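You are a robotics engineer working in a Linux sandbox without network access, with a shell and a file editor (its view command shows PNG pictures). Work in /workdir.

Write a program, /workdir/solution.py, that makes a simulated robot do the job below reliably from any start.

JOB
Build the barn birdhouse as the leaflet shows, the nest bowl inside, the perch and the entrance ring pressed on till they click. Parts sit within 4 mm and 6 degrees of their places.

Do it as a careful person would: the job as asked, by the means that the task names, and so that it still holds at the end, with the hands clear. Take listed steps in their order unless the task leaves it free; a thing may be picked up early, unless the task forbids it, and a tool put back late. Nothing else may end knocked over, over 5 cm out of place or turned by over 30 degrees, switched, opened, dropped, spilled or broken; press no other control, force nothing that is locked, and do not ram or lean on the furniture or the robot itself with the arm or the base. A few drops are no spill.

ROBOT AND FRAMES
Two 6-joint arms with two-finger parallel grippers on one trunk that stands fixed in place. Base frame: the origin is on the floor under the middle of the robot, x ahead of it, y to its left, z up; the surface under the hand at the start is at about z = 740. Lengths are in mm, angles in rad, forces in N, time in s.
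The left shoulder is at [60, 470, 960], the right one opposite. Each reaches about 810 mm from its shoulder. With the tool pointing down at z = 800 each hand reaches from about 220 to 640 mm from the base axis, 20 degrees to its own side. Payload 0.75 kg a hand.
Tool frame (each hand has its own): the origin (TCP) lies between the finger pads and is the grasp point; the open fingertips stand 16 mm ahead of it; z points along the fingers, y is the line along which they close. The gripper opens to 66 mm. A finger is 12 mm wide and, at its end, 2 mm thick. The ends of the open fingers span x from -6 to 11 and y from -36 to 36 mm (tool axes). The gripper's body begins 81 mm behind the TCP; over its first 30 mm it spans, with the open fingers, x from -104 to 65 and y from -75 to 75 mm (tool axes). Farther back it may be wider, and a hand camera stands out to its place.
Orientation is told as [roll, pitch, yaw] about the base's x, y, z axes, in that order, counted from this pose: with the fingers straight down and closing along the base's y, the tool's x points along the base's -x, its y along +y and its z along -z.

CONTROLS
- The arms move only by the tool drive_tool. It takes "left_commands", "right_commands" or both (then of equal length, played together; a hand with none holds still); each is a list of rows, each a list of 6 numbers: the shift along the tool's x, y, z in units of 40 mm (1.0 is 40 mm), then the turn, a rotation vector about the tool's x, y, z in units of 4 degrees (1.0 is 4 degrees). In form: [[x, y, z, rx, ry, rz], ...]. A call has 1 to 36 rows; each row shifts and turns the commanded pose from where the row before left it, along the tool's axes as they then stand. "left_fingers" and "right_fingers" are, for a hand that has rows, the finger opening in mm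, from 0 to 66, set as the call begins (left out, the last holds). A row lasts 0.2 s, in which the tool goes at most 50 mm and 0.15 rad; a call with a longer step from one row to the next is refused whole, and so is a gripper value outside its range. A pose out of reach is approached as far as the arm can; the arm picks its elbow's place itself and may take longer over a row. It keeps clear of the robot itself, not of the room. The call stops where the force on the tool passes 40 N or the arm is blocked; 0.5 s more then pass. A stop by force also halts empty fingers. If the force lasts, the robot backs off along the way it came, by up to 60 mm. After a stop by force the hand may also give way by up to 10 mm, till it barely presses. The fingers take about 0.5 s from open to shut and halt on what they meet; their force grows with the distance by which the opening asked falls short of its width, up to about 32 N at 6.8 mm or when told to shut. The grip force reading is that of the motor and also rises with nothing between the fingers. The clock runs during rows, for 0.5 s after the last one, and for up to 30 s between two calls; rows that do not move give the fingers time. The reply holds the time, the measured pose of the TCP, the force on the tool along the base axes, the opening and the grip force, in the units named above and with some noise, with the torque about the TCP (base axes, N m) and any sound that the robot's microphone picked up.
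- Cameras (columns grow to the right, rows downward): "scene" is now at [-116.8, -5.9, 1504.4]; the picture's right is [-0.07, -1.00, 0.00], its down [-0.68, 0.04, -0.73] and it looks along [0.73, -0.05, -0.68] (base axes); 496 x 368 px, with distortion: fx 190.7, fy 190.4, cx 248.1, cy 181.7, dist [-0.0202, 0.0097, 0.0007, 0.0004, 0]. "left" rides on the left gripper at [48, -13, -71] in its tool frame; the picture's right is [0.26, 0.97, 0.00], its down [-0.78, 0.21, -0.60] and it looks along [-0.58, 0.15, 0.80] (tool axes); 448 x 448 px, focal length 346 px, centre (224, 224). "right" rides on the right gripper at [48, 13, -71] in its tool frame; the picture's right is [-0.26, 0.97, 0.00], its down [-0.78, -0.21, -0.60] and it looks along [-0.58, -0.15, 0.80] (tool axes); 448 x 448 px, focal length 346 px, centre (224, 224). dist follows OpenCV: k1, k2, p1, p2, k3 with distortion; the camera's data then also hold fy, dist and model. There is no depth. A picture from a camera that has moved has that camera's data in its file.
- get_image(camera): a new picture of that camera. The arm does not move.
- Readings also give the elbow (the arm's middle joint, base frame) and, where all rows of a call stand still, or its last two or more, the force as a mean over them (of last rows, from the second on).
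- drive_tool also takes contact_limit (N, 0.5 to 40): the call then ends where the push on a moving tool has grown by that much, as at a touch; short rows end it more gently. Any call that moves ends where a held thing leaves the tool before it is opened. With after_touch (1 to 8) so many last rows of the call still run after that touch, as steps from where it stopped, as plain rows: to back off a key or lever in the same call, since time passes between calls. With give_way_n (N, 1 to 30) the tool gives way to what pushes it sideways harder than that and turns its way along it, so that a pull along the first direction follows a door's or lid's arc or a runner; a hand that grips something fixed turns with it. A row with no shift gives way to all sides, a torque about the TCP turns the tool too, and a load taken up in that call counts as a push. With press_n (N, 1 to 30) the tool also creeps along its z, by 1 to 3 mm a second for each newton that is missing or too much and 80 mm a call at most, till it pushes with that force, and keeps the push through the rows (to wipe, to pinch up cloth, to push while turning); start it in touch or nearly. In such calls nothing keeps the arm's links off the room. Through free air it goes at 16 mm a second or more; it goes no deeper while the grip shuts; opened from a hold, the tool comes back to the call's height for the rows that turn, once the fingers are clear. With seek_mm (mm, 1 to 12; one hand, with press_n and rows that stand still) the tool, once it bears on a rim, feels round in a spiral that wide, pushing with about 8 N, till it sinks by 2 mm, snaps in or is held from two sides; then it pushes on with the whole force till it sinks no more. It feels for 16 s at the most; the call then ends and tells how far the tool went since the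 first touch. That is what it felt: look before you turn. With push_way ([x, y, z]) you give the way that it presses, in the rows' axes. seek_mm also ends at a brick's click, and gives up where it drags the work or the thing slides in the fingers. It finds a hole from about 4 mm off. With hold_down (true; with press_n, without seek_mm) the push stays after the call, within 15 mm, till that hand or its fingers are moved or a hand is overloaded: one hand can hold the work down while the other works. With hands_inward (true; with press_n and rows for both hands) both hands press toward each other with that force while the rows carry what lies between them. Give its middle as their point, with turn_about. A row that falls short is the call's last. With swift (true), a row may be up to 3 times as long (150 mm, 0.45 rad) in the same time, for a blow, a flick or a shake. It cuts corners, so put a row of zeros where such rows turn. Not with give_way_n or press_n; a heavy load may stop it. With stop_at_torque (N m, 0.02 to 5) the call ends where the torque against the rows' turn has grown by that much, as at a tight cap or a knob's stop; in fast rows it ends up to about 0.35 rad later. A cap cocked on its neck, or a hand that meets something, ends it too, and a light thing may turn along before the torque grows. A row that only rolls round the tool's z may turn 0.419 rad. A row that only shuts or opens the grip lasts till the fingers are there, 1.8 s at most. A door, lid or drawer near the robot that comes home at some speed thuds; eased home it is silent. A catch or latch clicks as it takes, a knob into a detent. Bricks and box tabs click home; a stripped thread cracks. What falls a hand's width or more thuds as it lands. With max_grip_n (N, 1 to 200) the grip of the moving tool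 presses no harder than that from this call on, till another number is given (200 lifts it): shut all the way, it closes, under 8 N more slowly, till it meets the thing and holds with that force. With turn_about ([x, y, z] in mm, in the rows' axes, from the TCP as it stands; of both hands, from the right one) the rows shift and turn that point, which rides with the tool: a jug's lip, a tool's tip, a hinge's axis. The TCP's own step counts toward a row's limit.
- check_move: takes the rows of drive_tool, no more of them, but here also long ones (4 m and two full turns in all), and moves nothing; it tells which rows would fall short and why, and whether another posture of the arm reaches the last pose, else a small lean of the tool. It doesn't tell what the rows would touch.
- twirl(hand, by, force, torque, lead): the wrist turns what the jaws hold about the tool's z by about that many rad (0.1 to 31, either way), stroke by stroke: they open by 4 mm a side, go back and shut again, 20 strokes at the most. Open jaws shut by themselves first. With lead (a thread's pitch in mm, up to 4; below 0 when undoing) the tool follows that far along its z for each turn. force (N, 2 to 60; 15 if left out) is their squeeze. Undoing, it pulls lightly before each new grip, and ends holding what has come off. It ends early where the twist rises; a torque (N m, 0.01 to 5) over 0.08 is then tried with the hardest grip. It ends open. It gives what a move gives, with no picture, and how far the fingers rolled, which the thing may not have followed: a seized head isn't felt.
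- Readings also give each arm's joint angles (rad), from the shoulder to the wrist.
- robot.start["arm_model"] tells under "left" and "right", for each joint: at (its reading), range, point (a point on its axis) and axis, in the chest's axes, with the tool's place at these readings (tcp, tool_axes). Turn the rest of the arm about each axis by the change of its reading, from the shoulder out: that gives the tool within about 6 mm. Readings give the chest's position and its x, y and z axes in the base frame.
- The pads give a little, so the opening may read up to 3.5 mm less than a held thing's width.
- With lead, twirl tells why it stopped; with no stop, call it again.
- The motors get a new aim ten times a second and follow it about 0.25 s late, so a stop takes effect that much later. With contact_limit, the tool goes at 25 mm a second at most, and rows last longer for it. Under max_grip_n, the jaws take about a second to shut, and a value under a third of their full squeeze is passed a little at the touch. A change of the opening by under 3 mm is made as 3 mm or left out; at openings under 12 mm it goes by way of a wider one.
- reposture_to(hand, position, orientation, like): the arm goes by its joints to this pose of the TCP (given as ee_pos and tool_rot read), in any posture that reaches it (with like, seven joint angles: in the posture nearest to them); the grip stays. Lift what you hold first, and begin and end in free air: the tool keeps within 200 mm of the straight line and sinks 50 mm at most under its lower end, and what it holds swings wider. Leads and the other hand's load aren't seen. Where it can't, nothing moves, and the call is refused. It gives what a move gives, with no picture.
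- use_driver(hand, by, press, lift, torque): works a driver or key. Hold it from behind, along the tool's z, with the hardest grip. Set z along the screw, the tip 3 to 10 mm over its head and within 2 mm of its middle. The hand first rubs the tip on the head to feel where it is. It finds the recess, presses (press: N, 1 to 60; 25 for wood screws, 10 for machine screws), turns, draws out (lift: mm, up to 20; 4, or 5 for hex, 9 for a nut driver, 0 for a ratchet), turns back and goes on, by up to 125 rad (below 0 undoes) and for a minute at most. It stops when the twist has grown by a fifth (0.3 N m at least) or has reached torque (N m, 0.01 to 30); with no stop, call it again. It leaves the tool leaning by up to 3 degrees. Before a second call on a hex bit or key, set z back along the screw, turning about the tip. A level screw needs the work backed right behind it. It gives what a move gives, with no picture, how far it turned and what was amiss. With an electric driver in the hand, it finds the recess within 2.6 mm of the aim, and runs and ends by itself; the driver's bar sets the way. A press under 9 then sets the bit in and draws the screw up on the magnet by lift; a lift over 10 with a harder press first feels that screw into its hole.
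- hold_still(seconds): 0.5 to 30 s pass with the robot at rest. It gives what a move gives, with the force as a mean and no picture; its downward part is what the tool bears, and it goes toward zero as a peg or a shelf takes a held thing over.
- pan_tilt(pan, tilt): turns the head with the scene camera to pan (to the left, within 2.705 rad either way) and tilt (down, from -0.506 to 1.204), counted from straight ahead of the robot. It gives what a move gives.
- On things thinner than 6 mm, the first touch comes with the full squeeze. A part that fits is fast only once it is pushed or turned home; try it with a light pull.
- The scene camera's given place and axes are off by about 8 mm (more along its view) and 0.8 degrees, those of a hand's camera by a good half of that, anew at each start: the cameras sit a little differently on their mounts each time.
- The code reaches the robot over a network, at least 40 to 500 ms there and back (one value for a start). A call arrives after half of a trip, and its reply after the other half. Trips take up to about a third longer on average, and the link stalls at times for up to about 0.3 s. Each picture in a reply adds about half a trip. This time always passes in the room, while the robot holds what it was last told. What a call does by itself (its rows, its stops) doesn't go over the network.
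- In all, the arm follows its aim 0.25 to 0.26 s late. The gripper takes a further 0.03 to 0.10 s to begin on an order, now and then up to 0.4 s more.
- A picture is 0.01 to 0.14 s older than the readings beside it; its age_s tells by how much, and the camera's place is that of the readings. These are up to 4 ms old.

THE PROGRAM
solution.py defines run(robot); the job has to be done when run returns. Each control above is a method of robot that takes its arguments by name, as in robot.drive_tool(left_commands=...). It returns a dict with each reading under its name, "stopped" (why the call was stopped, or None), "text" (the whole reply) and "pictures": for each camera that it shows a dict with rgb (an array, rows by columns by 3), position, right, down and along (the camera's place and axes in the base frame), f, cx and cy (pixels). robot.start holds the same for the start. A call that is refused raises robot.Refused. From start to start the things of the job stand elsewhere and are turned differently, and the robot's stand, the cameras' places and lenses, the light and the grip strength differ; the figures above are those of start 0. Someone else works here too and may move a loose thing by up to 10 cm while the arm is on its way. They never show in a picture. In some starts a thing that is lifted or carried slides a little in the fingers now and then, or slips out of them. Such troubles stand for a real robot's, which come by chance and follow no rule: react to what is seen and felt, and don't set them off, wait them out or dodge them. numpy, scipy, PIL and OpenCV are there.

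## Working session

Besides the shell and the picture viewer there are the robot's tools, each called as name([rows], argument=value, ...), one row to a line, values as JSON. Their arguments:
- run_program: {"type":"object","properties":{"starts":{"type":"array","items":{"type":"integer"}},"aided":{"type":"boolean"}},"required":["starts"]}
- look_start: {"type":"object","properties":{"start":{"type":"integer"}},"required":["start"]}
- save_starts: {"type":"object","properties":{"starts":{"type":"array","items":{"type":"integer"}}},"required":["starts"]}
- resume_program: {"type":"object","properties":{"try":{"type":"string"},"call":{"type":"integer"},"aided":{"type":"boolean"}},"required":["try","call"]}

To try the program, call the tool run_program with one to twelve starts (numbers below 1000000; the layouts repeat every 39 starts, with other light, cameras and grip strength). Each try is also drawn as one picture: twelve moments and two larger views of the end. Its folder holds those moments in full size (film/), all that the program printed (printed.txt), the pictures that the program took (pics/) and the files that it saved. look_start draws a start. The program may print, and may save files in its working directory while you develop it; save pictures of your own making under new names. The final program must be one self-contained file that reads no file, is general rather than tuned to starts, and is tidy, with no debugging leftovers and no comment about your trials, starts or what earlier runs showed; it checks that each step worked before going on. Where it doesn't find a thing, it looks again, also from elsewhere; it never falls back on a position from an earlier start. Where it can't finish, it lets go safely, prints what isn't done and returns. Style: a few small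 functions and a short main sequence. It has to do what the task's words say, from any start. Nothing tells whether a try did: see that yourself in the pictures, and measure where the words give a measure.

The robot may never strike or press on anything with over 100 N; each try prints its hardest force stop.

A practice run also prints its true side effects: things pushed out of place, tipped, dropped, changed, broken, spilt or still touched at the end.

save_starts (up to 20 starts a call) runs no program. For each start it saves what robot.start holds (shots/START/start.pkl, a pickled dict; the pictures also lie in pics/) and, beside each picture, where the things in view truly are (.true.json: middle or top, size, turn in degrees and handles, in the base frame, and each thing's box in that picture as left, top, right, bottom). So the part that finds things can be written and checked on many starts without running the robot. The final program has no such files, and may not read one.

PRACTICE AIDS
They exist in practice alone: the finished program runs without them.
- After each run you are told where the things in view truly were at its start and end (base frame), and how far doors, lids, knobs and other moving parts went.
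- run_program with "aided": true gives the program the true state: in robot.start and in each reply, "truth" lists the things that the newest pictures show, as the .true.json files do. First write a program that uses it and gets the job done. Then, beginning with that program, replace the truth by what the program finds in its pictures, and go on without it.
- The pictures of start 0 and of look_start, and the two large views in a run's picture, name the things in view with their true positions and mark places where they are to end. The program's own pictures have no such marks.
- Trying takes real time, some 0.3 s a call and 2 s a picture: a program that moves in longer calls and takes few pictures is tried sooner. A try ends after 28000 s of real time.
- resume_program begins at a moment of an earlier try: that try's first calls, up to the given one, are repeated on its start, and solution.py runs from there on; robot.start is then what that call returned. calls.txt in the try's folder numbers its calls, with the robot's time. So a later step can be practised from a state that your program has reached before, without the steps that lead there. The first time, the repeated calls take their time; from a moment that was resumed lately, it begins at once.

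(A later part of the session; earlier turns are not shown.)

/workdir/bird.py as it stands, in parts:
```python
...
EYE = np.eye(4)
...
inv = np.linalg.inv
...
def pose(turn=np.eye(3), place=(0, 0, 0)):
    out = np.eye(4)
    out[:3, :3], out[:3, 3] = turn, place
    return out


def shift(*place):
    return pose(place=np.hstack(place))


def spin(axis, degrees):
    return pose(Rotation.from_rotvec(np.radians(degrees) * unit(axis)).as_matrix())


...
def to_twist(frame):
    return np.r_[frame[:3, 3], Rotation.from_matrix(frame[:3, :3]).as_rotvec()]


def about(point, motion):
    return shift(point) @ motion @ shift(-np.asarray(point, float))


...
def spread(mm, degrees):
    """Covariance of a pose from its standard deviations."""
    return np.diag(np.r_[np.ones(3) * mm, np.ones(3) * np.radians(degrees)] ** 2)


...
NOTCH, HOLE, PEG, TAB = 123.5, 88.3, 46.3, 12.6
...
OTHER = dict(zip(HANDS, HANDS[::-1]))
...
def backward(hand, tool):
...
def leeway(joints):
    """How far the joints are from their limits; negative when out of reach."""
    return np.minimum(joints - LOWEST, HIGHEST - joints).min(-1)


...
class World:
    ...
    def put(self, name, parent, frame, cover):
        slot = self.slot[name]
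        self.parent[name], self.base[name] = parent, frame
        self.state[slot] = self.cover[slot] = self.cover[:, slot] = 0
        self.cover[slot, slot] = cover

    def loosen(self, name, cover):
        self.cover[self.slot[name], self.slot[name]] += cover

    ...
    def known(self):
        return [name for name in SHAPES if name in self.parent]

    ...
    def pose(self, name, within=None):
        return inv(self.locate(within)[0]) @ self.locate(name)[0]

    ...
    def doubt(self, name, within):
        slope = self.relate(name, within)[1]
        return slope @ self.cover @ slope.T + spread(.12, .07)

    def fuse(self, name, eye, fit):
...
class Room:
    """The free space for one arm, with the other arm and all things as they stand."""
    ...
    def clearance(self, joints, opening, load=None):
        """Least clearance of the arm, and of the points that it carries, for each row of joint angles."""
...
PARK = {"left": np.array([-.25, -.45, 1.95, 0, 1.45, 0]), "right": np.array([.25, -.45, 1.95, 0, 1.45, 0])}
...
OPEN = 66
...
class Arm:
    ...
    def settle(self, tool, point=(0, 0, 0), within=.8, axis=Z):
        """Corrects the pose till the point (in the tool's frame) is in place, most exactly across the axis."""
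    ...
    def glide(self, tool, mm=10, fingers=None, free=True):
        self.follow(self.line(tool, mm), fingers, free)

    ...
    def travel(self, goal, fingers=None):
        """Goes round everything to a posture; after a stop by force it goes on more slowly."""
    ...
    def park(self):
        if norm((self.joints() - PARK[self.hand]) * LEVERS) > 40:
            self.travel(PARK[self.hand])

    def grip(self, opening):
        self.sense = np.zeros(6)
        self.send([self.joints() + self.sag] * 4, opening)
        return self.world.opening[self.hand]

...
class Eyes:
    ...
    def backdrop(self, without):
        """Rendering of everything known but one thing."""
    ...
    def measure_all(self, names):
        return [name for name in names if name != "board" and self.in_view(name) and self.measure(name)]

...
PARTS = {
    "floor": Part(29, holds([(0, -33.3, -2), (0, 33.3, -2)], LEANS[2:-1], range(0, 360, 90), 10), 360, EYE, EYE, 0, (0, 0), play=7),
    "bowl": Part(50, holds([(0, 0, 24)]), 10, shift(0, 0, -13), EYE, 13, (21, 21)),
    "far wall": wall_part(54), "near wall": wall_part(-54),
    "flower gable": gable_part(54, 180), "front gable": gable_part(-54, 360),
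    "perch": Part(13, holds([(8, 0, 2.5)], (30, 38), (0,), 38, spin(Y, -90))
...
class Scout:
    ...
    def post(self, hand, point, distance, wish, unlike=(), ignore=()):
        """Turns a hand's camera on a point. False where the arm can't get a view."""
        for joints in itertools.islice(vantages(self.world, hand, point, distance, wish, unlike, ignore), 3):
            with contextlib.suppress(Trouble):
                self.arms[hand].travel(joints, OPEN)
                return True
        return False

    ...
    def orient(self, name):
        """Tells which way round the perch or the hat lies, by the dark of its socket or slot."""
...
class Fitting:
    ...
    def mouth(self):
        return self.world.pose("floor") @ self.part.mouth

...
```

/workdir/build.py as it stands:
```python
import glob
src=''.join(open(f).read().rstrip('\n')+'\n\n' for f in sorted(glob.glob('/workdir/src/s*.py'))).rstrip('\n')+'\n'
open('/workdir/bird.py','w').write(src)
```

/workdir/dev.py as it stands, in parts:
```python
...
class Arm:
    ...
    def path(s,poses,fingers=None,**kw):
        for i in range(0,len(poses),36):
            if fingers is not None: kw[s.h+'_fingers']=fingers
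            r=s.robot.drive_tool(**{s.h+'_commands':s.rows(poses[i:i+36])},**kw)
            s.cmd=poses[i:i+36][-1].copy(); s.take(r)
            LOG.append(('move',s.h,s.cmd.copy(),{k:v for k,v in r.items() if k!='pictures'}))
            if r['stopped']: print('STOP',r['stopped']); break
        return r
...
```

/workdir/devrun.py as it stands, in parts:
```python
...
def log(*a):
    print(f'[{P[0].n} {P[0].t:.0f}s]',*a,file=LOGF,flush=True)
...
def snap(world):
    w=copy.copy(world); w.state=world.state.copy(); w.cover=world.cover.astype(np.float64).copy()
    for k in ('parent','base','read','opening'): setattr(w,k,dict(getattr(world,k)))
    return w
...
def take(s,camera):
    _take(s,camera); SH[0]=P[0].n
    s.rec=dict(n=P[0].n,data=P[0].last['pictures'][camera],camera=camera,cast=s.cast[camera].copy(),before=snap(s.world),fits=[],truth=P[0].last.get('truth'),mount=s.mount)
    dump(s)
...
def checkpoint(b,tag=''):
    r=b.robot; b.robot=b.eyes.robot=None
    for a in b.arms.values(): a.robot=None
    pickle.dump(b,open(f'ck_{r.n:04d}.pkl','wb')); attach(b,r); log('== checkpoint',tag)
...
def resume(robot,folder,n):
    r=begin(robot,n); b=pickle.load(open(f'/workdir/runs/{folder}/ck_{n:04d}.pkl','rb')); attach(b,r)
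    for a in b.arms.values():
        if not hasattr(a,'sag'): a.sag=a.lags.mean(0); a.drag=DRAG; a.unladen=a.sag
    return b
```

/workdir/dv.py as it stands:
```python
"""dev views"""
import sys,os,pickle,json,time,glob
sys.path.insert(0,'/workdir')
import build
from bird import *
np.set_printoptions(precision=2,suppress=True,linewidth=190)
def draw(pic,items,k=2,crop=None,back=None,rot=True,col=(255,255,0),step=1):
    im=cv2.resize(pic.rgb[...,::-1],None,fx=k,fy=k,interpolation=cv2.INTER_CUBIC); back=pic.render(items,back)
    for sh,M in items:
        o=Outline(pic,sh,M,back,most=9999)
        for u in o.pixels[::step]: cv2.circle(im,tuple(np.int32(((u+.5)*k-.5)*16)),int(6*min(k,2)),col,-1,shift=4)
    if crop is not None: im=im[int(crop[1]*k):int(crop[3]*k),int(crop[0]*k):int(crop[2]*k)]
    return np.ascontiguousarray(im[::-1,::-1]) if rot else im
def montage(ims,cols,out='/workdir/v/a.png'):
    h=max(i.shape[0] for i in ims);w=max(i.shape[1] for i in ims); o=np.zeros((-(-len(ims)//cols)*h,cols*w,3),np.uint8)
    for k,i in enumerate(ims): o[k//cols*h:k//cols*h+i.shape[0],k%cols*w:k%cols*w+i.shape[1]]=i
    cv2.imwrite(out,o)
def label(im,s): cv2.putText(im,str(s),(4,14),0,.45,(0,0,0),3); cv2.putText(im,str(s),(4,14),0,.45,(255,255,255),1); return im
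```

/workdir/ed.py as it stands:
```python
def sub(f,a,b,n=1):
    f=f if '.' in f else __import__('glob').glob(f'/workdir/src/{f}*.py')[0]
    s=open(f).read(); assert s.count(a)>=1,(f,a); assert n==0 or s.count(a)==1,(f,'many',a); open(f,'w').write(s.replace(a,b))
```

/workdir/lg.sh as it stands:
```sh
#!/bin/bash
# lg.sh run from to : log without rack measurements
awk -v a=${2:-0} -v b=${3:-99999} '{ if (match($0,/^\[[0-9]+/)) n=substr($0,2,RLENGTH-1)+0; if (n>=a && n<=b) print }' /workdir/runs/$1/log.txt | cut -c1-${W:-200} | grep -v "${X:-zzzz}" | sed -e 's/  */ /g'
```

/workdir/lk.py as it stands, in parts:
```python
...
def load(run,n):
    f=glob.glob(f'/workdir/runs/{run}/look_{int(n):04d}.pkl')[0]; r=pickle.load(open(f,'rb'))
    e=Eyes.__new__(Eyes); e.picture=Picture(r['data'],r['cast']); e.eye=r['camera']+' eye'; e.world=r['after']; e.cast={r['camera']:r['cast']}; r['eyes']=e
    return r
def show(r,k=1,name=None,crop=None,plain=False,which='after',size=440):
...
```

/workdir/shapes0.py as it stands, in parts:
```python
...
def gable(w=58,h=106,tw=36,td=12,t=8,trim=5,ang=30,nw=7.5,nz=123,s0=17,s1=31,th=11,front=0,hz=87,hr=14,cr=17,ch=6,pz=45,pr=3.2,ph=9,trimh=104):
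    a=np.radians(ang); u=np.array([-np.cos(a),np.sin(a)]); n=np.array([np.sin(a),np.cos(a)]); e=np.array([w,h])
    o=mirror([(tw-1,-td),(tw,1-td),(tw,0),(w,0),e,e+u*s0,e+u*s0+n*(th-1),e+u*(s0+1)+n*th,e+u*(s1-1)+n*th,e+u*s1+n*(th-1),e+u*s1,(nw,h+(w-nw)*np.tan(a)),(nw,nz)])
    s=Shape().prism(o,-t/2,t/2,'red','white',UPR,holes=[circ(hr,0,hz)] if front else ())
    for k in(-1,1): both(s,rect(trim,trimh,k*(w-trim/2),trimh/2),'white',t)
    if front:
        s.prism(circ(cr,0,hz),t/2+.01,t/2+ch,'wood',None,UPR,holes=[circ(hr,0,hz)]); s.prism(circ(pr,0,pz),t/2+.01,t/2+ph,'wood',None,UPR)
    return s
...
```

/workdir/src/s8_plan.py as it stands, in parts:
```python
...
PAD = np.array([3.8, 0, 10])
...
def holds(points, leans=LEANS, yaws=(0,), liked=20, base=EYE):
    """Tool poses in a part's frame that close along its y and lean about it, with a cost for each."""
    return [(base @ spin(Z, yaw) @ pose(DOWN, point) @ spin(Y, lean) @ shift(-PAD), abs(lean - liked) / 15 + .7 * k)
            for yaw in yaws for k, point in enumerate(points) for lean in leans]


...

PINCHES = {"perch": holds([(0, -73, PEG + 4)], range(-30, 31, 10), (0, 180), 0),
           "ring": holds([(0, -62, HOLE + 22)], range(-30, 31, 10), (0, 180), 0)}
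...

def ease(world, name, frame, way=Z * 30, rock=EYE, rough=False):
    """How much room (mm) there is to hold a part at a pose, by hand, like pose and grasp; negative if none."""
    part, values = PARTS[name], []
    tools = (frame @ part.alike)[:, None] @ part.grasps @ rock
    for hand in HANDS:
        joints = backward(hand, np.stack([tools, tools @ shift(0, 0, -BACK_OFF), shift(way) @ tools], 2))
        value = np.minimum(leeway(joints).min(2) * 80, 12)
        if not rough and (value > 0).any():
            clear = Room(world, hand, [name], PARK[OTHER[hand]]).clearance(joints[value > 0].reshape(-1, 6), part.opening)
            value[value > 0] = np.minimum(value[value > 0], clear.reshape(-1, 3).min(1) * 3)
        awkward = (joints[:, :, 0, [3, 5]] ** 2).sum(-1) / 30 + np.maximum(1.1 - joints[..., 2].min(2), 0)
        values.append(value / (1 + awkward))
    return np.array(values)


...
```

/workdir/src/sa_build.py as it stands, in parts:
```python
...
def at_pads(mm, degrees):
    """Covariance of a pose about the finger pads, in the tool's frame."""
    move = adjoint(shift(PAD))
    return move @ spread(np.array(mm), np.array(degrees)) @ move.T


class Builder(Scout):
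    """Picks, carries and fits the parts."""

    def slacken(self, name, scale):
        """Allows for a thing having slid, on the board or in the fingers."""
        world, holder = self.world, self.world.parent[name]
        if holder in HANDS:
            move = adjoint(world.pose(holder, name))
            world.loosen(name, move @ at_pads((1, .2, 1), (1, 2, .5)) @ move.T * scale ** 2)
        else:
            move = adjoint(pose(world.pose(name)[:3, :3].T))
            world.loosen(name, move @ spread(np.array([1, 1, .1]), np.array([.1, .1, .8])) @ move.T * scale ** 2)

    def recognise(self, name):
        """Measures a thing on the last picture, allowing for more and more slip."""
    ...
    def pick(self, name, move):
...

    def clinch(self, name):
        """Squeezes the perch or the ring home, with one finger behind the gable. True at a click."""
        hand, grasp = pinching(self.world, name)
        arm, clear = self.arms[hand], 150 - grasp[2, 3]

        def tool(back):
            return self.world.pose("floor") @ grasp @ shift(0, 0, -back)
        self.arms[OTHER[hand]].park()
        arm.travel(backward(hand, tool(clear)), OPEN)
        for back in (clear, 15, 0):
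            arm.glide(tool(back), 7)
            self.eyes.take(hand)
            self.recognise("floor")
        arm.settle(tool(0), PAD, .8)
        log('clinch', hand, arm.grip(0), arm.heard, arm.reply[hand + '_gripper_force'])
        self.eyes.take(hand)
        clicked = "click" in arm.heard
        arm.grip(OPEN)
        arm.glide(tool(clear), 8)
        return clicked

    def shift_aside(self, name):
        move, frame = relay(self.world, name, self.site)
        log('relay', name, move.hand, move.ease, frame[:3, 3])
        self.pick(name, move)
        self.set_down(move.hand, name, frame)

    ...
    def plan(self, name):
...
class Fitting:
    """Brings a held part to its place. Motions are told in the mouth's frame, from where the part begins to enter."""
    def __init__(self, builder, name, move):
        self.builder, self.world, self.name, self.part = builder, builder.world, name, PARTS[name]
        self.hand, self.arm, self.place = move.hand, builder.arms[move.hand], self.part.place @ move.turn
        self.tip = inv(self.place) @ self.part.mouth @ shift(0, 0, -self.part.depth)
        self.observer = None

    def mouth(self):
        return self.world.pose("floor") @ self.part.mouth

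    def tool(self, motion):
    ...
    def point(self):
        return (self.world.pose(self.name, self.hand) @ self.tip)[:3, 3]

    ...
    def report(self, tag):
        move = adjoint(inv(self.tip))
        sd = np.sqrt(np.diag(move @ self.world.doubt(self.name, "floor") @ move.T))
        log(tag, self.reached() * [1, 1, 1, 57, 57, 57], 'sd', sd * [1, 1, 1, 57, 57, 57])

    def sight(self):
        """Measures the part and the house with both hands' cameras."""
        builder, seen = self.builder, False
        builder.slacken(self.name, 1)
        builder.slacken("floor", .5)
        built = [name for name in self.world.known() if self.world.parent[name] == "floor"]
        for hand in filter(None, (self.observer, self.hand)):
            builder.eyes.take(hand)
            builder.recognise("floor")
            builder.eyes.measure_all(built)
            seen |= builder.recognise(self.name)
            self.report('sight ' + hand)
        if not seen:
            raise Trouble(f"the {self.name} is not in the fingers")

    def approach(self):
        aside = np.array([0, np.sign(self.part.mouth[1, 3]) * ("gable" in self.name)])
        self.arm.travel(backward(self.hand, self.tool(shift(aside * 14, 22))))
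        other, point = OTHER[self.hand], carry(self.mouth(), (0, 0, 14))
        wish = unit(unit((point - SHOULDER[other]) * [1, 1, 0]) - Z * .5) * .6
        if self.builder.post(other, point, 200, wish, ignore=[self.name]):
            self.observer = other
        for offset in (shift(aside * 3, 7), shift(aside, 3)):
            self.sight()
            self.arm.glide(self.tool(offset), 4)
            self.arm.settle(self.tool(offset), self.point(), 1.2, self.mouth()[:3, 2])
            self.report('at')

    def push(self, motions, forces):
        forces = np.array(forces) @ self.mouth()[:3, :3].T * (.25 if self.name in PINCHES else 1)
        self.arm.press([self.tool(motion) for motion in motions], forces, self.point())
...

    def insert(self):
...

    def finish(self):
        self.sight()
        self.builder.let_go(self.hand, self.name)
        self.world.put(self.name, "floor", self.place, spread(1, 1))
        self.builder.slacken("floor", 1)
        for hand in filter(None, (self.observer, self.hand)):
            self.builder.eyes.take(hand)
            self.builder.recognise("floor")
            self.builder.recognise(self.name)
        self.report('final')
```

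```bash
cd /workdir && X=': ok\|settle ' ./lg.sh 015_start2 | cut -c1-170; ls runs/015_start2 | grep look | tr '\n' ' '
```

```text
[295 538s] orient perch -0.8026934368463478 4.161413 4.210007
[295 538s] plan perch right 5.715462534233046 z [ 0.87 0. -0.5 ] rock 0.0
[305 553s] gripped perch 11.5 [-0.24 -0.27 0.33 -0. -0.17 -0.04]
[307 555s] in hand perch 11.5 [ 0.39 0.9 0.01 1.18 0.69 -0.3 ]
[310 566s] l bowl: NO q0.00 n0 s0.0 d0.0/0.0
[310 566s] sight left [ 1.22 -1.63 24.35 0.1 -0.95 -0.24] sd [0.4 0.36 0.2 0.56 0.55 2.99]
[311 566s] sight right [ 0.61 -1.44 24.76 -0. -1.03 0.01] sd [0.23 0.26 0.18 0.5 0.29 2.92]
[314 570s] at [ 0.44 0.55 5.9 0.29 -0.01 0.09] sd [0.22 0.26 0.18 0.5 0.29 2.92]
[315 570s] l bowl: NO q0.00 n0 s0.0 d0.0/0.0
[315 570s] sight left [ 0.24 1.27 5.53 1.32 0.71 -0.57] sd [0.39 0.35 0.2 0.55 0.55 3.03]
[316 570s] sight right [-0.4 0.07 6.48 1.01 0.92 -0.61] sd [0.22 0.25 0.17 0.5 0.37 2.99]
[317 573s] at [-0.64 -0.77 4.15 -0.06 0.23 -0.08] sd [0.22 0.25 0.17 0.5 0.37 2.99]
[317 573s] == checkpoint at perch
[322 578s] settled [ 0.02 -0.43 1.49 -0.1 0.16 0.14] sd [0.22 0.25 0.17 0.5 0.37 2.99]
[323 579s] push [ 0.09 0.56 -2.4 0.15 0.03 -0.11] sd [0.22 0.25 0.17 0.5 0.37 2.99]
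[324 582s] push [-0.3 0.36 -9.41 -0.07 -0.12 -0.07] sd [0.22 0.25 0.17 0.5 0.37 2.99]
[325 582s] l bowl: NO q0.00 n0 s0.0 d0.0/0.0
[325 582s] l far wall: NO q0.28 n321 s5.5 d0.9/0.4
[325 582s] l flower gable: NO q0.23 n66 s2.7 d0.4/0.2
[325 582s] l front gable: NO q0.17 n337 s1.7 d0.3/0.0
[325 582s] sight left [-0.26 0.28 -9.02 -0.34 0.08 -0.18] sd [0.44 0.39 0.25 0.77 0.71 3.11]
[326 582s] r front gable: NO q0.57 n356 s7.5 d0.8/0.6
[326 582s] sight right [-0.4 -0.06 -8.73 -0.57 -0.37 0.06] sd [0.23 0.27 0.19 0.58 0.38 3.06]
[330 587s] final [ 0.23 -0.31 -6.45 3.63 -1.93 -0.09] sd [0.24 0.27 0.2 0.4 0.33 1. ]
[330 587s] == checkpoint done perch
[336 603s] r floor: NO q0.47 n166 s2.7 d0.4/0.1
[336 603s] r floor: NO q0.48 n165 s0.4 d0.5/0.1
[336 603s] r floor: NO q0.48 n165 s0.2 d0.4/0.2
[338 605s] r floor: NO q0.43 n169 s3.9 d0.5/0.1
[338 605s] r floor: NO q0.44 n166 s0.8 d0.6/0.2
[338 605s] r floor: NO q0.44 n165 s0.4 d0.6/0.2
[342 610s] !! drive_tool None snap time: 609.6 | left_ee_pos: [249.0, 417.6, 1063.5] | left_tool_rot: [-0.054, -0.178, -0.234] | left_ft_force: [4.8, -2.0, 3.1] | left_me
[342 610s] clinch right 43.0 snap 33.3
[345 614s] == checkpoint clinched perch
[345 614s] plan ring right 10.083996947351622 z [ 0. 0. -1.] rock 0.0
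[353 626s] gripped ring 46.6 [ 0.19 -0.69 -0.25 -0.15 0.05 0.16]
[355 628s] in hand ring 46.6 [ 0.56 0.69 -0.13 0.09 0.02 0.28]
[358 640s] l bowl: NO q0.00 n0 s0.0 d0.0/0.0
[358 640s] l far wall: NO q0.30 n292 s0.6 d0.1/0.0
[358 640s] l perch: NO q0.04 n12 s0.2 d0.0/0.0
[358 640s] sight left [-4.97 -0.24 19.98 -0.83 0.93 -0.67] sd [0.29 0.25 0.22 0.22 0.2 1.06]
[359 640s] r bowl: NO q0.00 n0 s0.0 d0.0/0.0
[359 640s] r far wall: NO q0.00 n0 s0.0 d0.0/0.0
[359 640s] r near wall: NO q0.11 n37 s1.5 d0.2/0.1
[359 640s] r flower gable: NO q0.00 n0 s0.0 d0.0/0.0
[359 640s] r perch: NO q0.00 n0 s0.0 d0.5/0.2
[359 640s] sight right [-5.5 -0.45 20.19 -1.01 1.22 -0.54] sd [0.21 0.19 0.19 0.19 0.18 0.78]
[361 644s] at [ 0.74 0.24 7.42 -0.24 0.15 -0.44] sd [0.21 0.18 0.19 0.19 0.18 0.78]
[362 644s] l bowl: NO q0.00 n0 s0.0 d0.0/0.0
[362 644s] l far wall: NO q0.31 n283 s0.6 d0.1/0.1
[362 644s] l perch: NO q0.01 n15 s0.1 d0.0/0.0
[362 644s] sight left [ 0.64 0.16 7.26 -0.23 -0.05 -0.36] sd [0.3 0.24 0.21 0.21 0.2 0.9 ]
[363 644s] r bowl: NO q0.00 n0 s0.0 d0.0/0.0
[363 644s] r far wall: NO q0.00 n0 s0.0 d0.0/0.0
[363 644s] r near wall: NO q0.14 n74 s0.5 d0.1/0.0
[363 644s] r flower gable: NO q0.00 n0 s0.0 d0.0/0.0
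[363 644s] sight right [ 0.18 1.06 7.17 -0.31 0.14 -0.17] sd [0.21 0.18 0.19 0.18 0.17 0.7 ]
[365 648s] at [ 0.05 -0.41 2.72 -0.01 0.24 -0.19] sd [0.21 0.18 0.19 0.18 0.17 0.7 ]
[365 648s] == checkpoint at ring
[366 649s] settled [-0.11 -0.36 0.89 -0.14 0.13 -0.18] sd [0.21 0.18 0.19 0.18 0.17 0.7 ]
[367 651s] push [ 0.01 -1.19 -2.01 -0. 0.01 0.06] sd [0.21 0.18 0.19 0.18 0.17 0.7 ]
[368 653s] push [-0.1 -0.63 -6.03 -0.06 -0.03 0.25] sd [0.21 0.18 0.19 0.18 0.17 0.7 ]
[369 653s] l bowl: NO q0.00 n0 s0.0 d0.0/0.0
[369 653s] l far wall: NO q0.05 n284 s1.8 d0.3/0.0
[369 653s] l near wall: NO q0.06 n356 s1.2 d0.2/0.1
[369 653s] l flower gable: NO q0.05 n140 s0.4 d0.1/0.0
[369 653s] l front gable: NO q0.04 n247 s1.3 d0.2/0.1
[369 653s] l perch: NO q0.03 n15 s0.2 d0.1/0.0
[369 653s] sight left [-0.12 -0.39 -6.2 -0.01 -0.51 0.37] sd [0.33 0.25 0.32 0.45 0.5 0.84]
[370 653s] r bowl: NO q0.00 n0 s0.0 d0.0/0.0
[370 653s] r far wall: NO q0.00 n0 s0.0 d0.0/0.0
[370 653s] r near wall: NO q0.11 n99 s0.5 d0.1/0.1
[370 653s] r flower gable: NO q0.00 n0 s0.0 d0.0/0.0
[370 653s] r front gable: NO q0.16 n214 s3.2 d0.6/0.2
[370 653s] r perch: NO q0.17 n32 s2.8 d0.6/0.1
[370 653s] sight right [-0.58 -0.64 -6.02 -0.27 -0.6 0.4 ] sd [0.25 0.19 0.25 0.28 0.3 0.65]
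[373 659s] l ring: NO q0.04 n40 s0.3 d0.3/0.1
[373 659s] l ring: NO q0.19 n120 s3.6 d8.6/1.5
[373 659s] l ring: NO q0.45 n39 s2.9 d12.8/4.2
[374 659s] r ring: NO q0.07 n183 s2.4 d2.4/0.4
[374 659s] r ring: NO q0.14 n174 s2.9 d7.6/0.3
[374 659s] r ring: NO q0.31 n119 s2.3 d14.7/1.7
[374 659s] final [ 0. -0. -6. -0. -0. 0.] sd [1.01 1.01 1.01 1. 1. 1. ]
[374 659s] == checkpoint done ring
[386 687s] clinch left 7.3 32.9
[389 690s] == checkpoint clinched ring
[389 690s] == checkpoint 
look_0295.pkl look_0297.pkl look_0299.pkl look_0307.pkl look_0310.pkl look_0311.pkl look_0315.pkl look_0316.pkl look_0325.pkl look_0326.pkl look_0329.pkl look_0330.pkl look_0334.pkl look_0336.pkl look_0338.pkl look_0343.pkl look_0347.pkl look_0349.pkl look_0355.pkl look_0358.pkl look_0359.pkl look_0362.pkl look_0363.pkl look_0369.pkl look_0370.pkl look_0373.pkl look_0374.pkl look_0380.pkl look_0382.pkl look_0384.pkl look_0387.pkl 
```

```bash
cd /workdir; grep "^36[6-9] \|^37[0-2] " runs/015_start2/moves.txt; python lk.py 015_start2 363 369 370 373 374 343 c=3
```

```text
366 649.1 drive_tool right 2 [415.3 -73.5 856.5] F [ 5.  3. -7.] w 46.6 q [0.521, 1.004, 1.66, 2.097, 1.311, 1.288]
367 650.9 drive_tool right 6 [415.4 -70.6 855.6] F [-4. -4.  3.] w 46.6 q [0.528, 1.01, 1.653, 2.106, 1.309, 1.283]
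368 653.3 drive_tool right 9 [415.3 -66.6 856.2] F [-4. -6.  3.] w 46.6 q [0.537, 1.011, 1.646, 2.113, 1.301, 1.283]
371 656.7 drive_tool right 4 [411.9 -65.7 854.4] F [-0.  0. -1.] w 65.5 q [0.539, 1.01, 1.646, 2.097, 1.297, 1.3]
372 658.9 drive_tool right 8 [ 410.2 -108.7  855.2] F [ 6.  4. -6.] w 65.5 q [0.44, 0.978, 1.729, 1.997, 1.362, 1.281]
```

View /workdir/v/a.png

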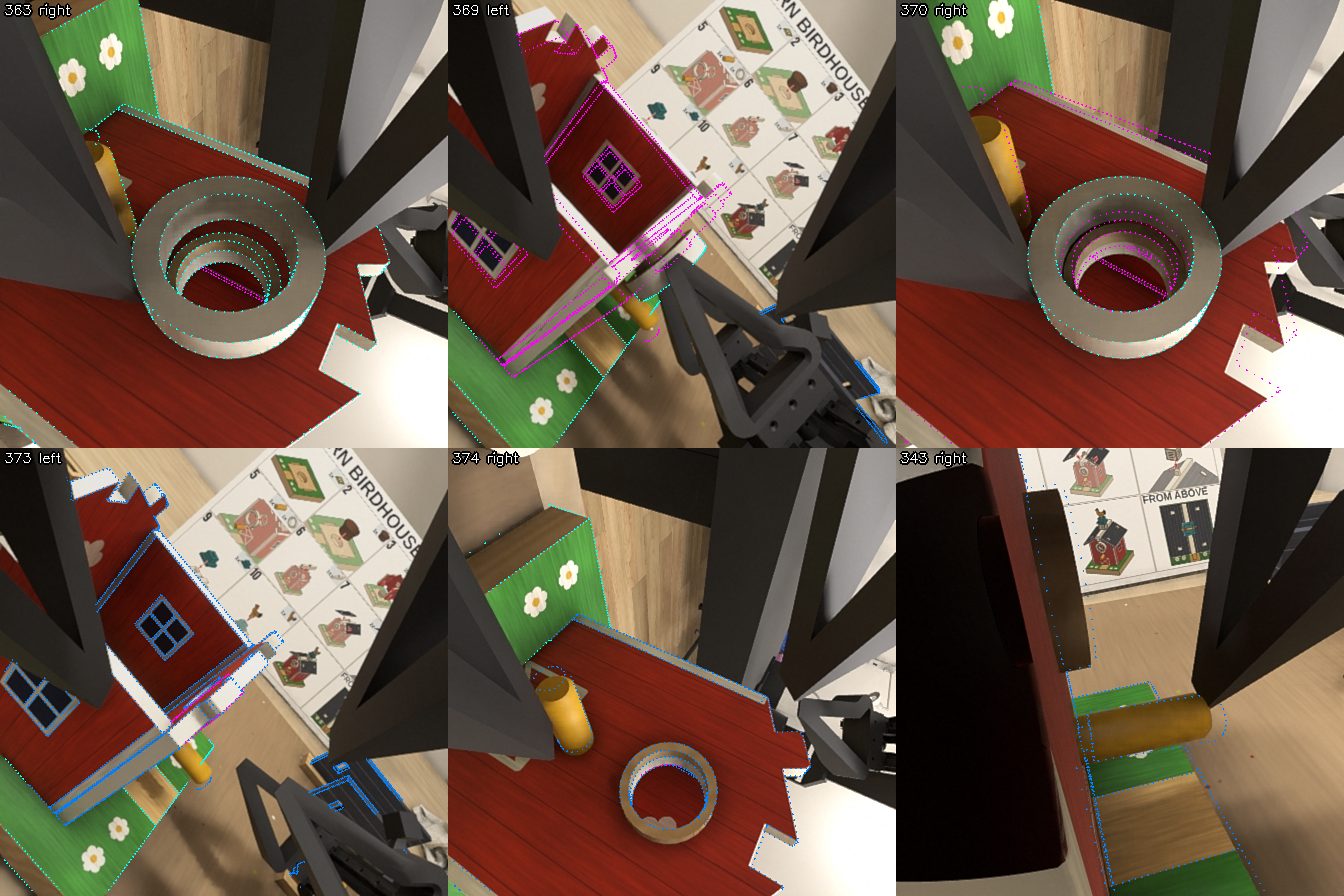

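```bash
cd /workdir && cat > t5.py <<'EOF'
from lk import *
np.set_printoptions(precision=2,suppress=True,linewidth=150)
ims=[]
for n,name in ((363,'ring'),(370,'ring'),(369,'ring'),(316,'perch'),(326,'perch'),(325,'perch'),(330,'perch')):
    r=load('015_start2',n); e=r['eyes']; w=e.world
    g='front gable'; w.loosen(g,spread(np.array([.3,.5,1]),np.array([4,.7,.5])))
    f=e.fit(g,e.backdrop(g)); w.fuse(g,e.eye,f); r['fits'].append((g,f.frame,True,0))
    m=PARTS[name]; tip=inv(m.place)@m.mouth@shift(0,0,-m.depth)
    rel=inv(inv(PARTS[g].place)@m.mouth)@w.pose(name,g)@tip
    print(n,f'q{f.quality:.2f}','gable',to_twist(inv(PARTS[g].place)@w.pose(g,'floor'))*[1,1,1,57,57,57],'part',rel[:3,3],'axis',rel[:3,2]*57)
    if n in(370,326,330): ims.append(show(r,name=name))
montage(ims,3)
EOF
python t5.py
```

```text
363 q0.64 gable [ 0.02  0.38 -0.22  0.11  0.15  0.21] part [-0.14  1.32  7.37] axis [-0.07  0.43 57.  ]
370 q0.60 gable [-0.05  0.44 -0.07 -3.69  0.15  0.27] part [-0.78 -1.05  0.11] axis [-0.88 -3.43 56.89]
369 q0.39 gable [ 0.02  0.19  0.19 -4.    0.16 -0.14] part [-0.38 -1.08  0.13] axis [-0.34 -3.99 56.86]
316 q0.53 gable [ 0.07  0.35 -0.5   0.13  0.11  0.34] part [-0.68  0.61  6.73] axis [ 0.58 -0.89 56.99]
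326 q0.64 gable [-0.14  0.56 -0.25 -1.08  0.01  0.17] part [-0.27  0.1  -7.27] axis [-0.55 -0.51 57.  ]
325 q0.46 gable [ 0.04  0.16 -0.33 -1.51  0.05  0.04] part [-0.35  0.49 -7.62] axis [ 0.05 -1.17 56.99]
330 q0.63 gable [-0.04  0.07 -0.02  0.17  0.15  0.09] part [ 0.14 -0.27 -6.52] axis [-2.01 -3.45 56.86]
```

View /workdir/v/a.png

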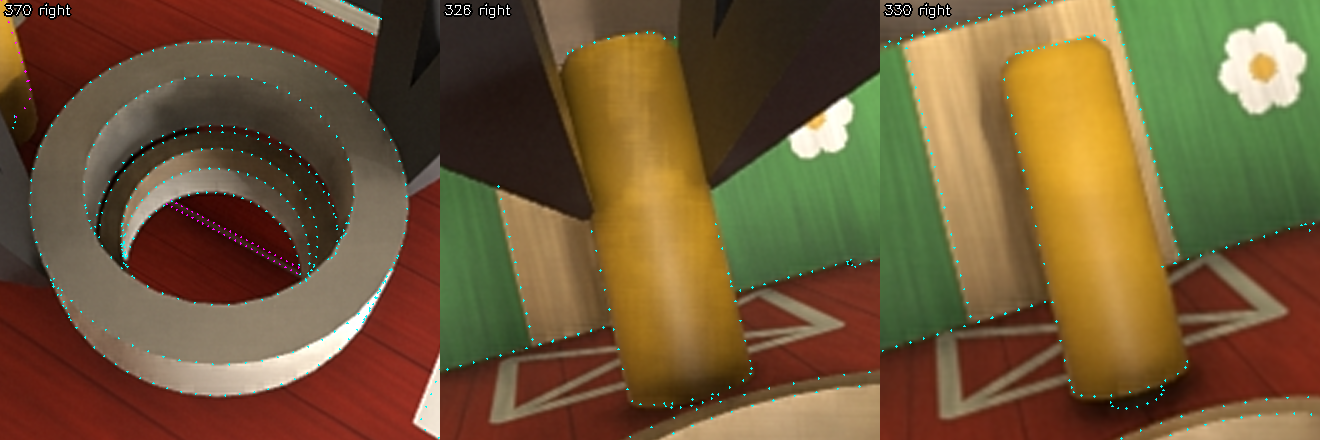

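```bash
cd /workdir && python - <<'EOF'
from ed import sub
s=open('src/s8_plan.py').read()
a=s.index('PINCHES = {'); b=s.index('def ease(world, name,')
s=s[:a]+'''HOSTS = {"perch": "front gable", "ring": "front gable", "cupola": "beam", "hat": "cupola", "vane": "hat"}
# For the parts that click: the middle of the squeeze, how far the fingers stay back from it, and their opening.
PINCHES = {"perch": ((0, -73, PEG), 2, OPEN), "ring": ((0, -61, HOLE), 21, 42)}


def pinching(world, name, hands):
    """The hand and the tool's pose on the floor for squeezing a part home against the front gable."""
    (point, short, opening), options = PINCHES[name], []
    for hand, (grasp, cost) in itertools.product(hands, holds([point], range(-50, 51, 5), (0, 180), 0)):
        grasp = grasp @ shift(0, 0, -short)
        joints = backward(hand, [world.pose("floor") @ grasp @ shift(0, 0, -back) for back in (0, 25, 50)])
        clear = Room(world, hand, [name], PARK[OTHER[hand]] if len(hands) > 1 else None).clearance(joints, opening).min()
        options.append((min(leeway(joints).min() * 30, clear * 2, 8) - cost, len(options), hand, grasp))
    return max(options)[2:]


'''+s[b:]
open('src/s8_plan.py','w').write(s)
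s=open('src/sa_build.py').read()
a=s.index('    def clinch(self'); b=s.index('    def shift_aside(')
s=s[:a]+'''    def clinch(self, name, hands):
        """Squeezes the perch or the ring home, with one finger behind the gable. True at its snap."""
        hand, grasp = pinching(self.world, name, hands)
        arm, opening, clear = self.arms[hand], PINCHES[name][2], (148 - grasp[2, 3]) / -grasp[2, 2]

        def tool(back):
            return self.world.pose("floor") @ grasp @ shift(0, 0, -back)
        if len(hands) > 1:
            self.arms[OTHER[hand]].park()
        arm.travel(backward(hand, tool(clear)), opening)
        self.eyes.take(hand)
        self.recognise("floor")
        self.recognise("front gable")
        arm.glide(tool(0), 7)
        arm.settle(tool(0), PAD, 1)
        log('clinch', hand, grasp[:3, 2], arm.grip(0), arm.heard, arm.reply[hand + '_gripper_force'])
        self.eyes.take(hand)
        snapped = "snap" in arm.heard or "click" in arm.heard
        arm.grip(opening)
        arm.glide(tool(clear), 8)
        return snapped

'''+s[b:]
open('src/sa_build.py','w').write(s)
sub('sa','''            world.loosen(name, move @ at_pads((1, .2, 1), (1, 2, .5)) @ move.T * scale ** 2)
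''','''            world.loosen(name, move @ at_pads((1, .2, 1), (1, 2, .5)) @ move.T * scale ** 2)
        elif holder == "floor":
            world.loosen(name, spread(.25, np.array([1.5, .4, .3] if "gable" in name else [.7, .7, 1])) * scale ** 2)
''')
sub('sa','''        return self.world.pose("floor") @ self.part.mouth
''','''        return self.world.pose(self.host) @ inv(self.builder.places[self.host]) @ self.part.mouth
''')
sub('sa','''        self.observer = None
''','''        self.observer, self.host = None, HOSTS.get(name, "floor")
''')
sub('sa','''self.world.doubt(self.name, "floor")''','''self.world.doubt(self.name, self.host)''')
sub('sa','''        builder.slacken("floor", .5)
        built = [name for name in self.world.known() if self.world.parent[name] == "floor"]
        for hand in filter(None, (self.observer, self.hand)):
            builder.eyes.take(hand)
            builder.recognise("floor")
            builder.eyes.measure_all(built)
''','''        for name in {"floor", self.host}:
            builder.slacken(name, .5 if name == "floor" else 1)
        built = [name for name in self.world.known() if self.world.parent[name] == "floor" and name != self.host]
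        for hand in filter(None, (self.observer, self.hand)):
            builder.eyes.take(hand)
            for name in dict.fromkeys(["floor", self.host]):
                builder.recognise(name)
            builder.eyes.measure_all(built)
''')
sub('sa','''        if self.builder.post(other,''','''        if self.name != "ring" and self.builder.post(other,''')
sub('sa','''        self.world.put(self.name, "floor", self.place, spread(1, 1))
''','''        self.world.put(self.name, "floor", self.place, spread(1, 1))
        self.builder.places[self.name] = self.place
''')
sub('sa','''    def finish(self):''','''    def hook(self):
        """Hangs the ring on its collar by its top, lets it centre itself there, and swings it on."""
        def motion(lift, z, tilt):
            return shift(0, lift, z) @ about((0, self.part.half[1], 0), spin(X, -tilt))
        self.arm.glide(self.tool(motion(2, 2, 8)), 4)
        self.arm.settle(self.tool(motion(2, 1, 8)), self.point(), .7, self.mouth()[:3, 2])
        self.report('tilted')
        stations = np.array([(2, 1, 8), (2, -2.5, 8), (-1.5, -3, 8), (-1.5, -4, 2), (-.5, -7, 1)])
        for first, second in zip(stations, stations[1:]):
            self.push([motion(*row) for row in np.linspace(first, second, 5)[1:]], np.zeros((4, 3)))
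            self.sight()

    def finish(self):''')
sub('sa','''    """Picks, carries and fits the parts."""
''','''    """Picks, carries and fits the parts."""

    def __init__(self, robot):
        super().__init__(robot)
        self.places = {"floor": EYE}
''')
sub('devrun.py',"    return b","    if not hasattr(b,'places'): b.places={'floor':EYE,**{n:b.world.base[n] for n in b.world.known() if b.world.parent[n]=='floor'}}\n    return b")
EOF
python build.py; cat > solution.py <<'EOF'
import sys; sys.path.insert(0,'/workdir')
from devrun import *
def run(robot):
    b=resume(robot,'015_start2',355 if 0 else 345)
    try:
        for name in ('ring',):
            move=b.plan(name); b.pick(name,move); b.f=f=Fitting(b,name,move); f.approach(); checkpoint(b,'at '+name)
            f.hook(); checkpoint(b,'hooked'); b.clinch(name,['left']); f.finish(); checkpoint(b,'clinched '+name)
    except Exception: log(traceback.format_exc())
    checkpoint(b)
EOF
```

```text
(no output)
```

resume_program(try="015_start2", call=345)

```text
start 2: the program ran to its end; ended at 681 s after 44 calls; force stops 0; side effects: none; picture: runs/016_start2/film.png
truly, at the start (base frame, mm): birdhouse floor middle [470.0, -20.0, 759.0], turned -90.0 degrees; nest bowl middle [415.0, -152.0, 763.0], turned -37.0 degrees; front gable middle [625.0, 160.0, 820.0], turned -90.0 degrees; flower gable middle [630.0, 305.0, 820.0], turned -90.0 degrees; window wall middle [530.0, 302.0, 804.0], turned -90.0 degrees; roof panel middle [630.0, -275.0, 783.0], turned -158.0 degrees; window wall middle [530.0, 158.0, 804.0], turned -90.0 degrees; roof panel middle [560.0, -275.0, 783.0], turned -158.0 degrees; ridge beam middle [471.0, 175.0, 765.0], turned 25.0 degrees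; wooden cupola middle [359.0, 364.0, 763.0], turned -17.0 degrees; cupola roof middle [340.0, 301.0, 758.0], turned -179.0 degrees; rooster vane middle [475.0, -221.0, 772.0], turned -90.0 degrees; entrance ring middle [500.0, -302.0, 752.0], turned -158.0 degrees; wooden perch middle [371.0, -326.0, 752.0], turned 73.0 degrees; birdhouse project board middle [500.0, -20.0, 749.0], turned -90.0 degrees
truly, at the end (base frame, mm): birdhouse floor middle [406.0, 9.0, 759.0], turned 1.0 degrees; nest bowl middle [406.0, 19.0, 775.0], turned 107.0 degrees; front gable middle [406.0, -39.0, 833.0], turned 1.0 degrees; flower gable middle [405.0, 73.0, 833.0], turned 1.0 degrees; window wall middle [460.0, 20.0, 817.0], turned -89.0 degrees; roof panel middle [630.0, -275.0, 783.0], turned -2.0 degrees; window wall middle [352.0, 18.0, 817.0], turned -89.0 degrees; roof panel middle [560.0, -275.0, 783.0], turned -2.0 degrees; ridge beam middle [471.0, 175.0, 765.0], turned 25.0 degrees; wooden cupola middle [359.0, 364.0, 763.0], turned -17.0 degrees; cupola roof middle [340.0, 301.0, 758.0], turned -179.0 degrees; entrance ring middle [406.0, -47.0, 860.0], turned 1.0 degrees; wooden perch middle [407.0, -57.0, 818.0], turned 1.0 degrees; birdhouse project board middle [500.0, -20.0, 749.0], turned -90.0 degrees; birdhouse leaflet middle [801.0, -47.0, 873.0], turned -85.0 degrees
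```

```bash
cd /workdir && X=': ok\|settle \|NO q0.[012]' ./lg.sh 016_start2 | sed -e 's/ sd .*//' | cut -c1-170; ls runs/016_start2 | grep look | tr '\n' ' '
```

```text
[345 0s] plan ring right 10.083996947351622 z [ 0. 0. -1.] rock 0.0
[357 629s] gripped ring 46.6 [-0.48 1.13 -0.64 -0.19 -0.09 0.16]
[359 632s] in hand ring 46.6 [ 1. 0.67 0.39 -0.03 0.11 0.36]
[361 639s] r perch: NO q0.34 n14 s0.2 d0.0/0.1
[361 639s] sight right [-3.42 1.34 20.71 -0.22 0.79 -0.34]
[363 643s] at [-0.58 -0.09 5.6 -0.07 0.11 -0.46]
[364 643s] sight right [-1.38 -0.09 5.73 -0.27 0.22 -0.67]
[365 644s] at [-0.33 -1.11 3.67 -0.23 0.29 -0.36]
[365 644s] == checkpoint at ring
[366 646s] tilted [-0.22 2. 4.39 -7.93 -0.13 0.27]
[367 648s] push [-0.91 2.03 0.93 -8.12 0.17 0.09]
[368 648s] sight right [-1.11 1.6 1.43 -7.9 0.25 0.09]
[369 650s] push [ 0.3 0.06 -0.62 -8.02 0.11 0.1 ]
[370 650s] r flower gable: NO q0.56 n15 s1.8 d0.3/0.1
[370 650s] sight right [ 0.21 -0.17 -0.67 -8.21 0.21 -0.17]
[371 652s] push [ 0.64 -0.23 -3.35 -2.15 -0.27 -0.17]
[372 652s] r perch: NO q0.32 n31 s0.8 d0.2/0.1
[372 652s] sight right [ 0.27 -0.3 -3.36 -2.13 -0.2 -0.3 ]
[373 655s] push [ 0.69 0.12 -5.06 -1.2 0.01 0.01]
[374 655s] r perch: NO q0.31 n33 s1.9 d0.5/0.4
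[374 655s] sight right [ 0.25 -0.29 -3.73 -0.53 0.06 -0.24]
[374 655s] == checkpoint hooked
[377 666s] l front gable: NO q0.71 n12 s1.7 d0.2/0.3
[377 666s] l front gable: NO q0.74 n12 s0.6 d0.2/0.5
[377 666s] l front gable: NO q0.74 n12 s0.2 d0.2/0.5
[382 672s] clinch left [ 0. 0. -1.] 7.2 33.2
[386 676s] r perch: NO q0.32 n33 s1.8 d0.5/0.3
[386 676s] sight right [ 0.11 -0.21 -3.79 -0.35 -0.02 -0.31]
[389 681s] final [ 0.19 0.03 -2.34 1.31 -0.09 0.14]
[389 681s] == checkpoint clinched ring
[389 681s] == checkpoint 
look_0347.pkl look_0349.pkl look_0359.pkl look_0361.pkl look_0364.pkl look_0368.pkl look_0370.pkl look_0372.pkl look_0374.pkl look_0377.pkl look_0383.pkl look_0386.pkl look_0389.pkl 
```

```bash
cd /workdir && ./lg.sh 016_start2 377 385 | cut -c1-120; python lk.py 016_start2 377 383 386 389 c=4
```

```text
[377 666s] l floor: ok q0.46 n204 s3.5 d0.7/0.7
[377 666s] l front gable: NO q0.71 n12 s1.7 d0.2/0.3
[377 666s] l front gable: NO q0.74 n12 s0.6 d0.2/0.5
[377 666s] l front gable: NO q0.74 n12 s0.2 d0.2/0.5
[378 668s] settle [2.41 2.35 1.18] 0.35
[379 669s] settle [1.7 0.72 3. ] 0.55
[380 670s] settle [ 1.9 -0.15 2.95] 0.61
[381 671s] settle [1.49 0.29 2.9 ] 0.36
[382 672s] clinch left [ 0. 0. -1.] 7.2 33.2
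```

View /workdir/v/a.png

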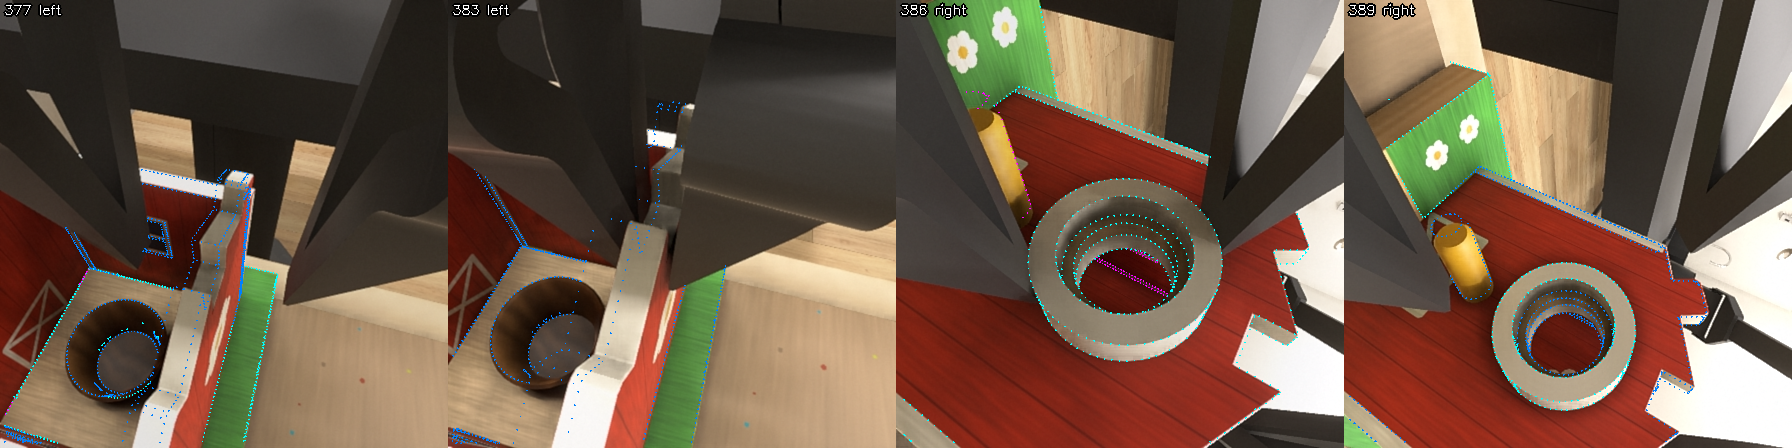

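```bash
cd /workdir && python - <<'EOF'
from ed import sub
sub('s8','holds([point], range(-50, 51, 5), (0, 180), 0)','holds([(0, 0, 0)], range(-50, 51, 5), (0, 180), 0, shift(point))')
EOF
python build.py; cat > solution.py <<'EOF'
import sys; sys.path.insert(0,'/workdir')
from devrun import *
def run(robot):
    b=resume(robot,'016_start2',374); f=b.f
    try:
        b.clinch('ring',['left']); f.finish(); checkpoint(b,'clinched ring')
        for name in list(PARTS)[8:]:
            if name=='hat': b.orient(name)
            move=b.plan(name); b.pick(name,move); b.f=f=Fitting(b,name,move); f.approach(); checkpoint(b,'at '+name)
            f.insert(); f.finish(); checkpoint(b,'done '+name)
    except Exception: log(traceback.format_exc())
    checkpoint(b)
EOF
```

```text
(no output)
```

resume_program(try="016_start2", call=374)

```text
start 2: the program ran to its end; ended at 820 s after 92 calls; force stops 0; side effects: bird roof0 is still touched; bird roof1 is still touched; bird ridge is still touched; picture: runs/017_start2/film.png
truly, at the start (base frame, mm): birdhouse floor middle [470.0, -20.0, 759.0], turned -90.0 degrees; nest bowl middle [415.0, -152.0, 763.0], turned -37.0 degrees; front gable middle [625.0, 160.0, 820.0], turned -90.0 degrees; flower gable middle [630.0, 305.0, 820.0], turned -90.0 degrees; window wall middle [530.0, 302.0, 804.0], turned -90.0 degrees; roof panel middle [630.0, -275.0, 783.0], turned -158.0 degrees; window wall middle [530.0, 158.0, 804.0], turned -90.0 degrees; roof panel middle [560.0, -275.0, 783.0], turned -158.0 degrees; ridge beam middle [471.0, 175.0, 765.0], turned 25.0 degrees; wooden cupola middle [359.0, 364.0, 763.0], turned -17.0 degrees; cupola roof middle [340.0, 301.0, 758.0], turned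 -179.0 degrees; rooster vane middle [475.0, -221.0, 772.0], turned -90.0 degrees; entrance ring middle [500.0, -302.0, 752.0], turned -158.0 degrees; wooden perch middle [371.0, -326.0, 752.0], turned 73.0 degrees; birdhouse project board middle [500.0, -20.0, 749.0], turned -90.0 degrees
truly, at the end (base frame, mm): birdhouse floor middle [421.0, 3.0, 759.0], turned 2.0 degrees; nest bowl middle [421.0, 13.0, 775.0], turned 104.0 degrees; front gable middle [255.0, -52.0, 784.0], turned -179.0 degrees; flower gable middle [255.0, 62.0, 782.0], turned -179.0 degrees; window wall middle [474.0, 16.0, 817.0], turned -88.0 degrees; roof panel middle [332.0, -40.0, 897.0], turned -116.0 degrees; window wall middle [366.0, 11.0, 817.0], turned -88.0 degrees; roof panel middle [178.0, 8.0, 767.0], turned -90.0 degrees; wooden cupola middle [359.0, 364.0, 763.0], turned -17.0 degrees; cupola roof middle [340.0, 301.0, 758.0], turned -179.0 degrees; rooster vane middle [475.0, -221.0, 772.0], turned -90.0 degrees; entrance ring middle [239.0, -57.0, 761.0], turned 179.0 degrees; wooden perch middle [263.0, -70.0, 796.0], turned -179.0 degrees; birdhouse project board middle [500.0, -20.0, 749.0], turned -90.0 degrees; birdhouse leaflet middle [801.0, -47.0, 873.0], turned -85.0 degrees
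```

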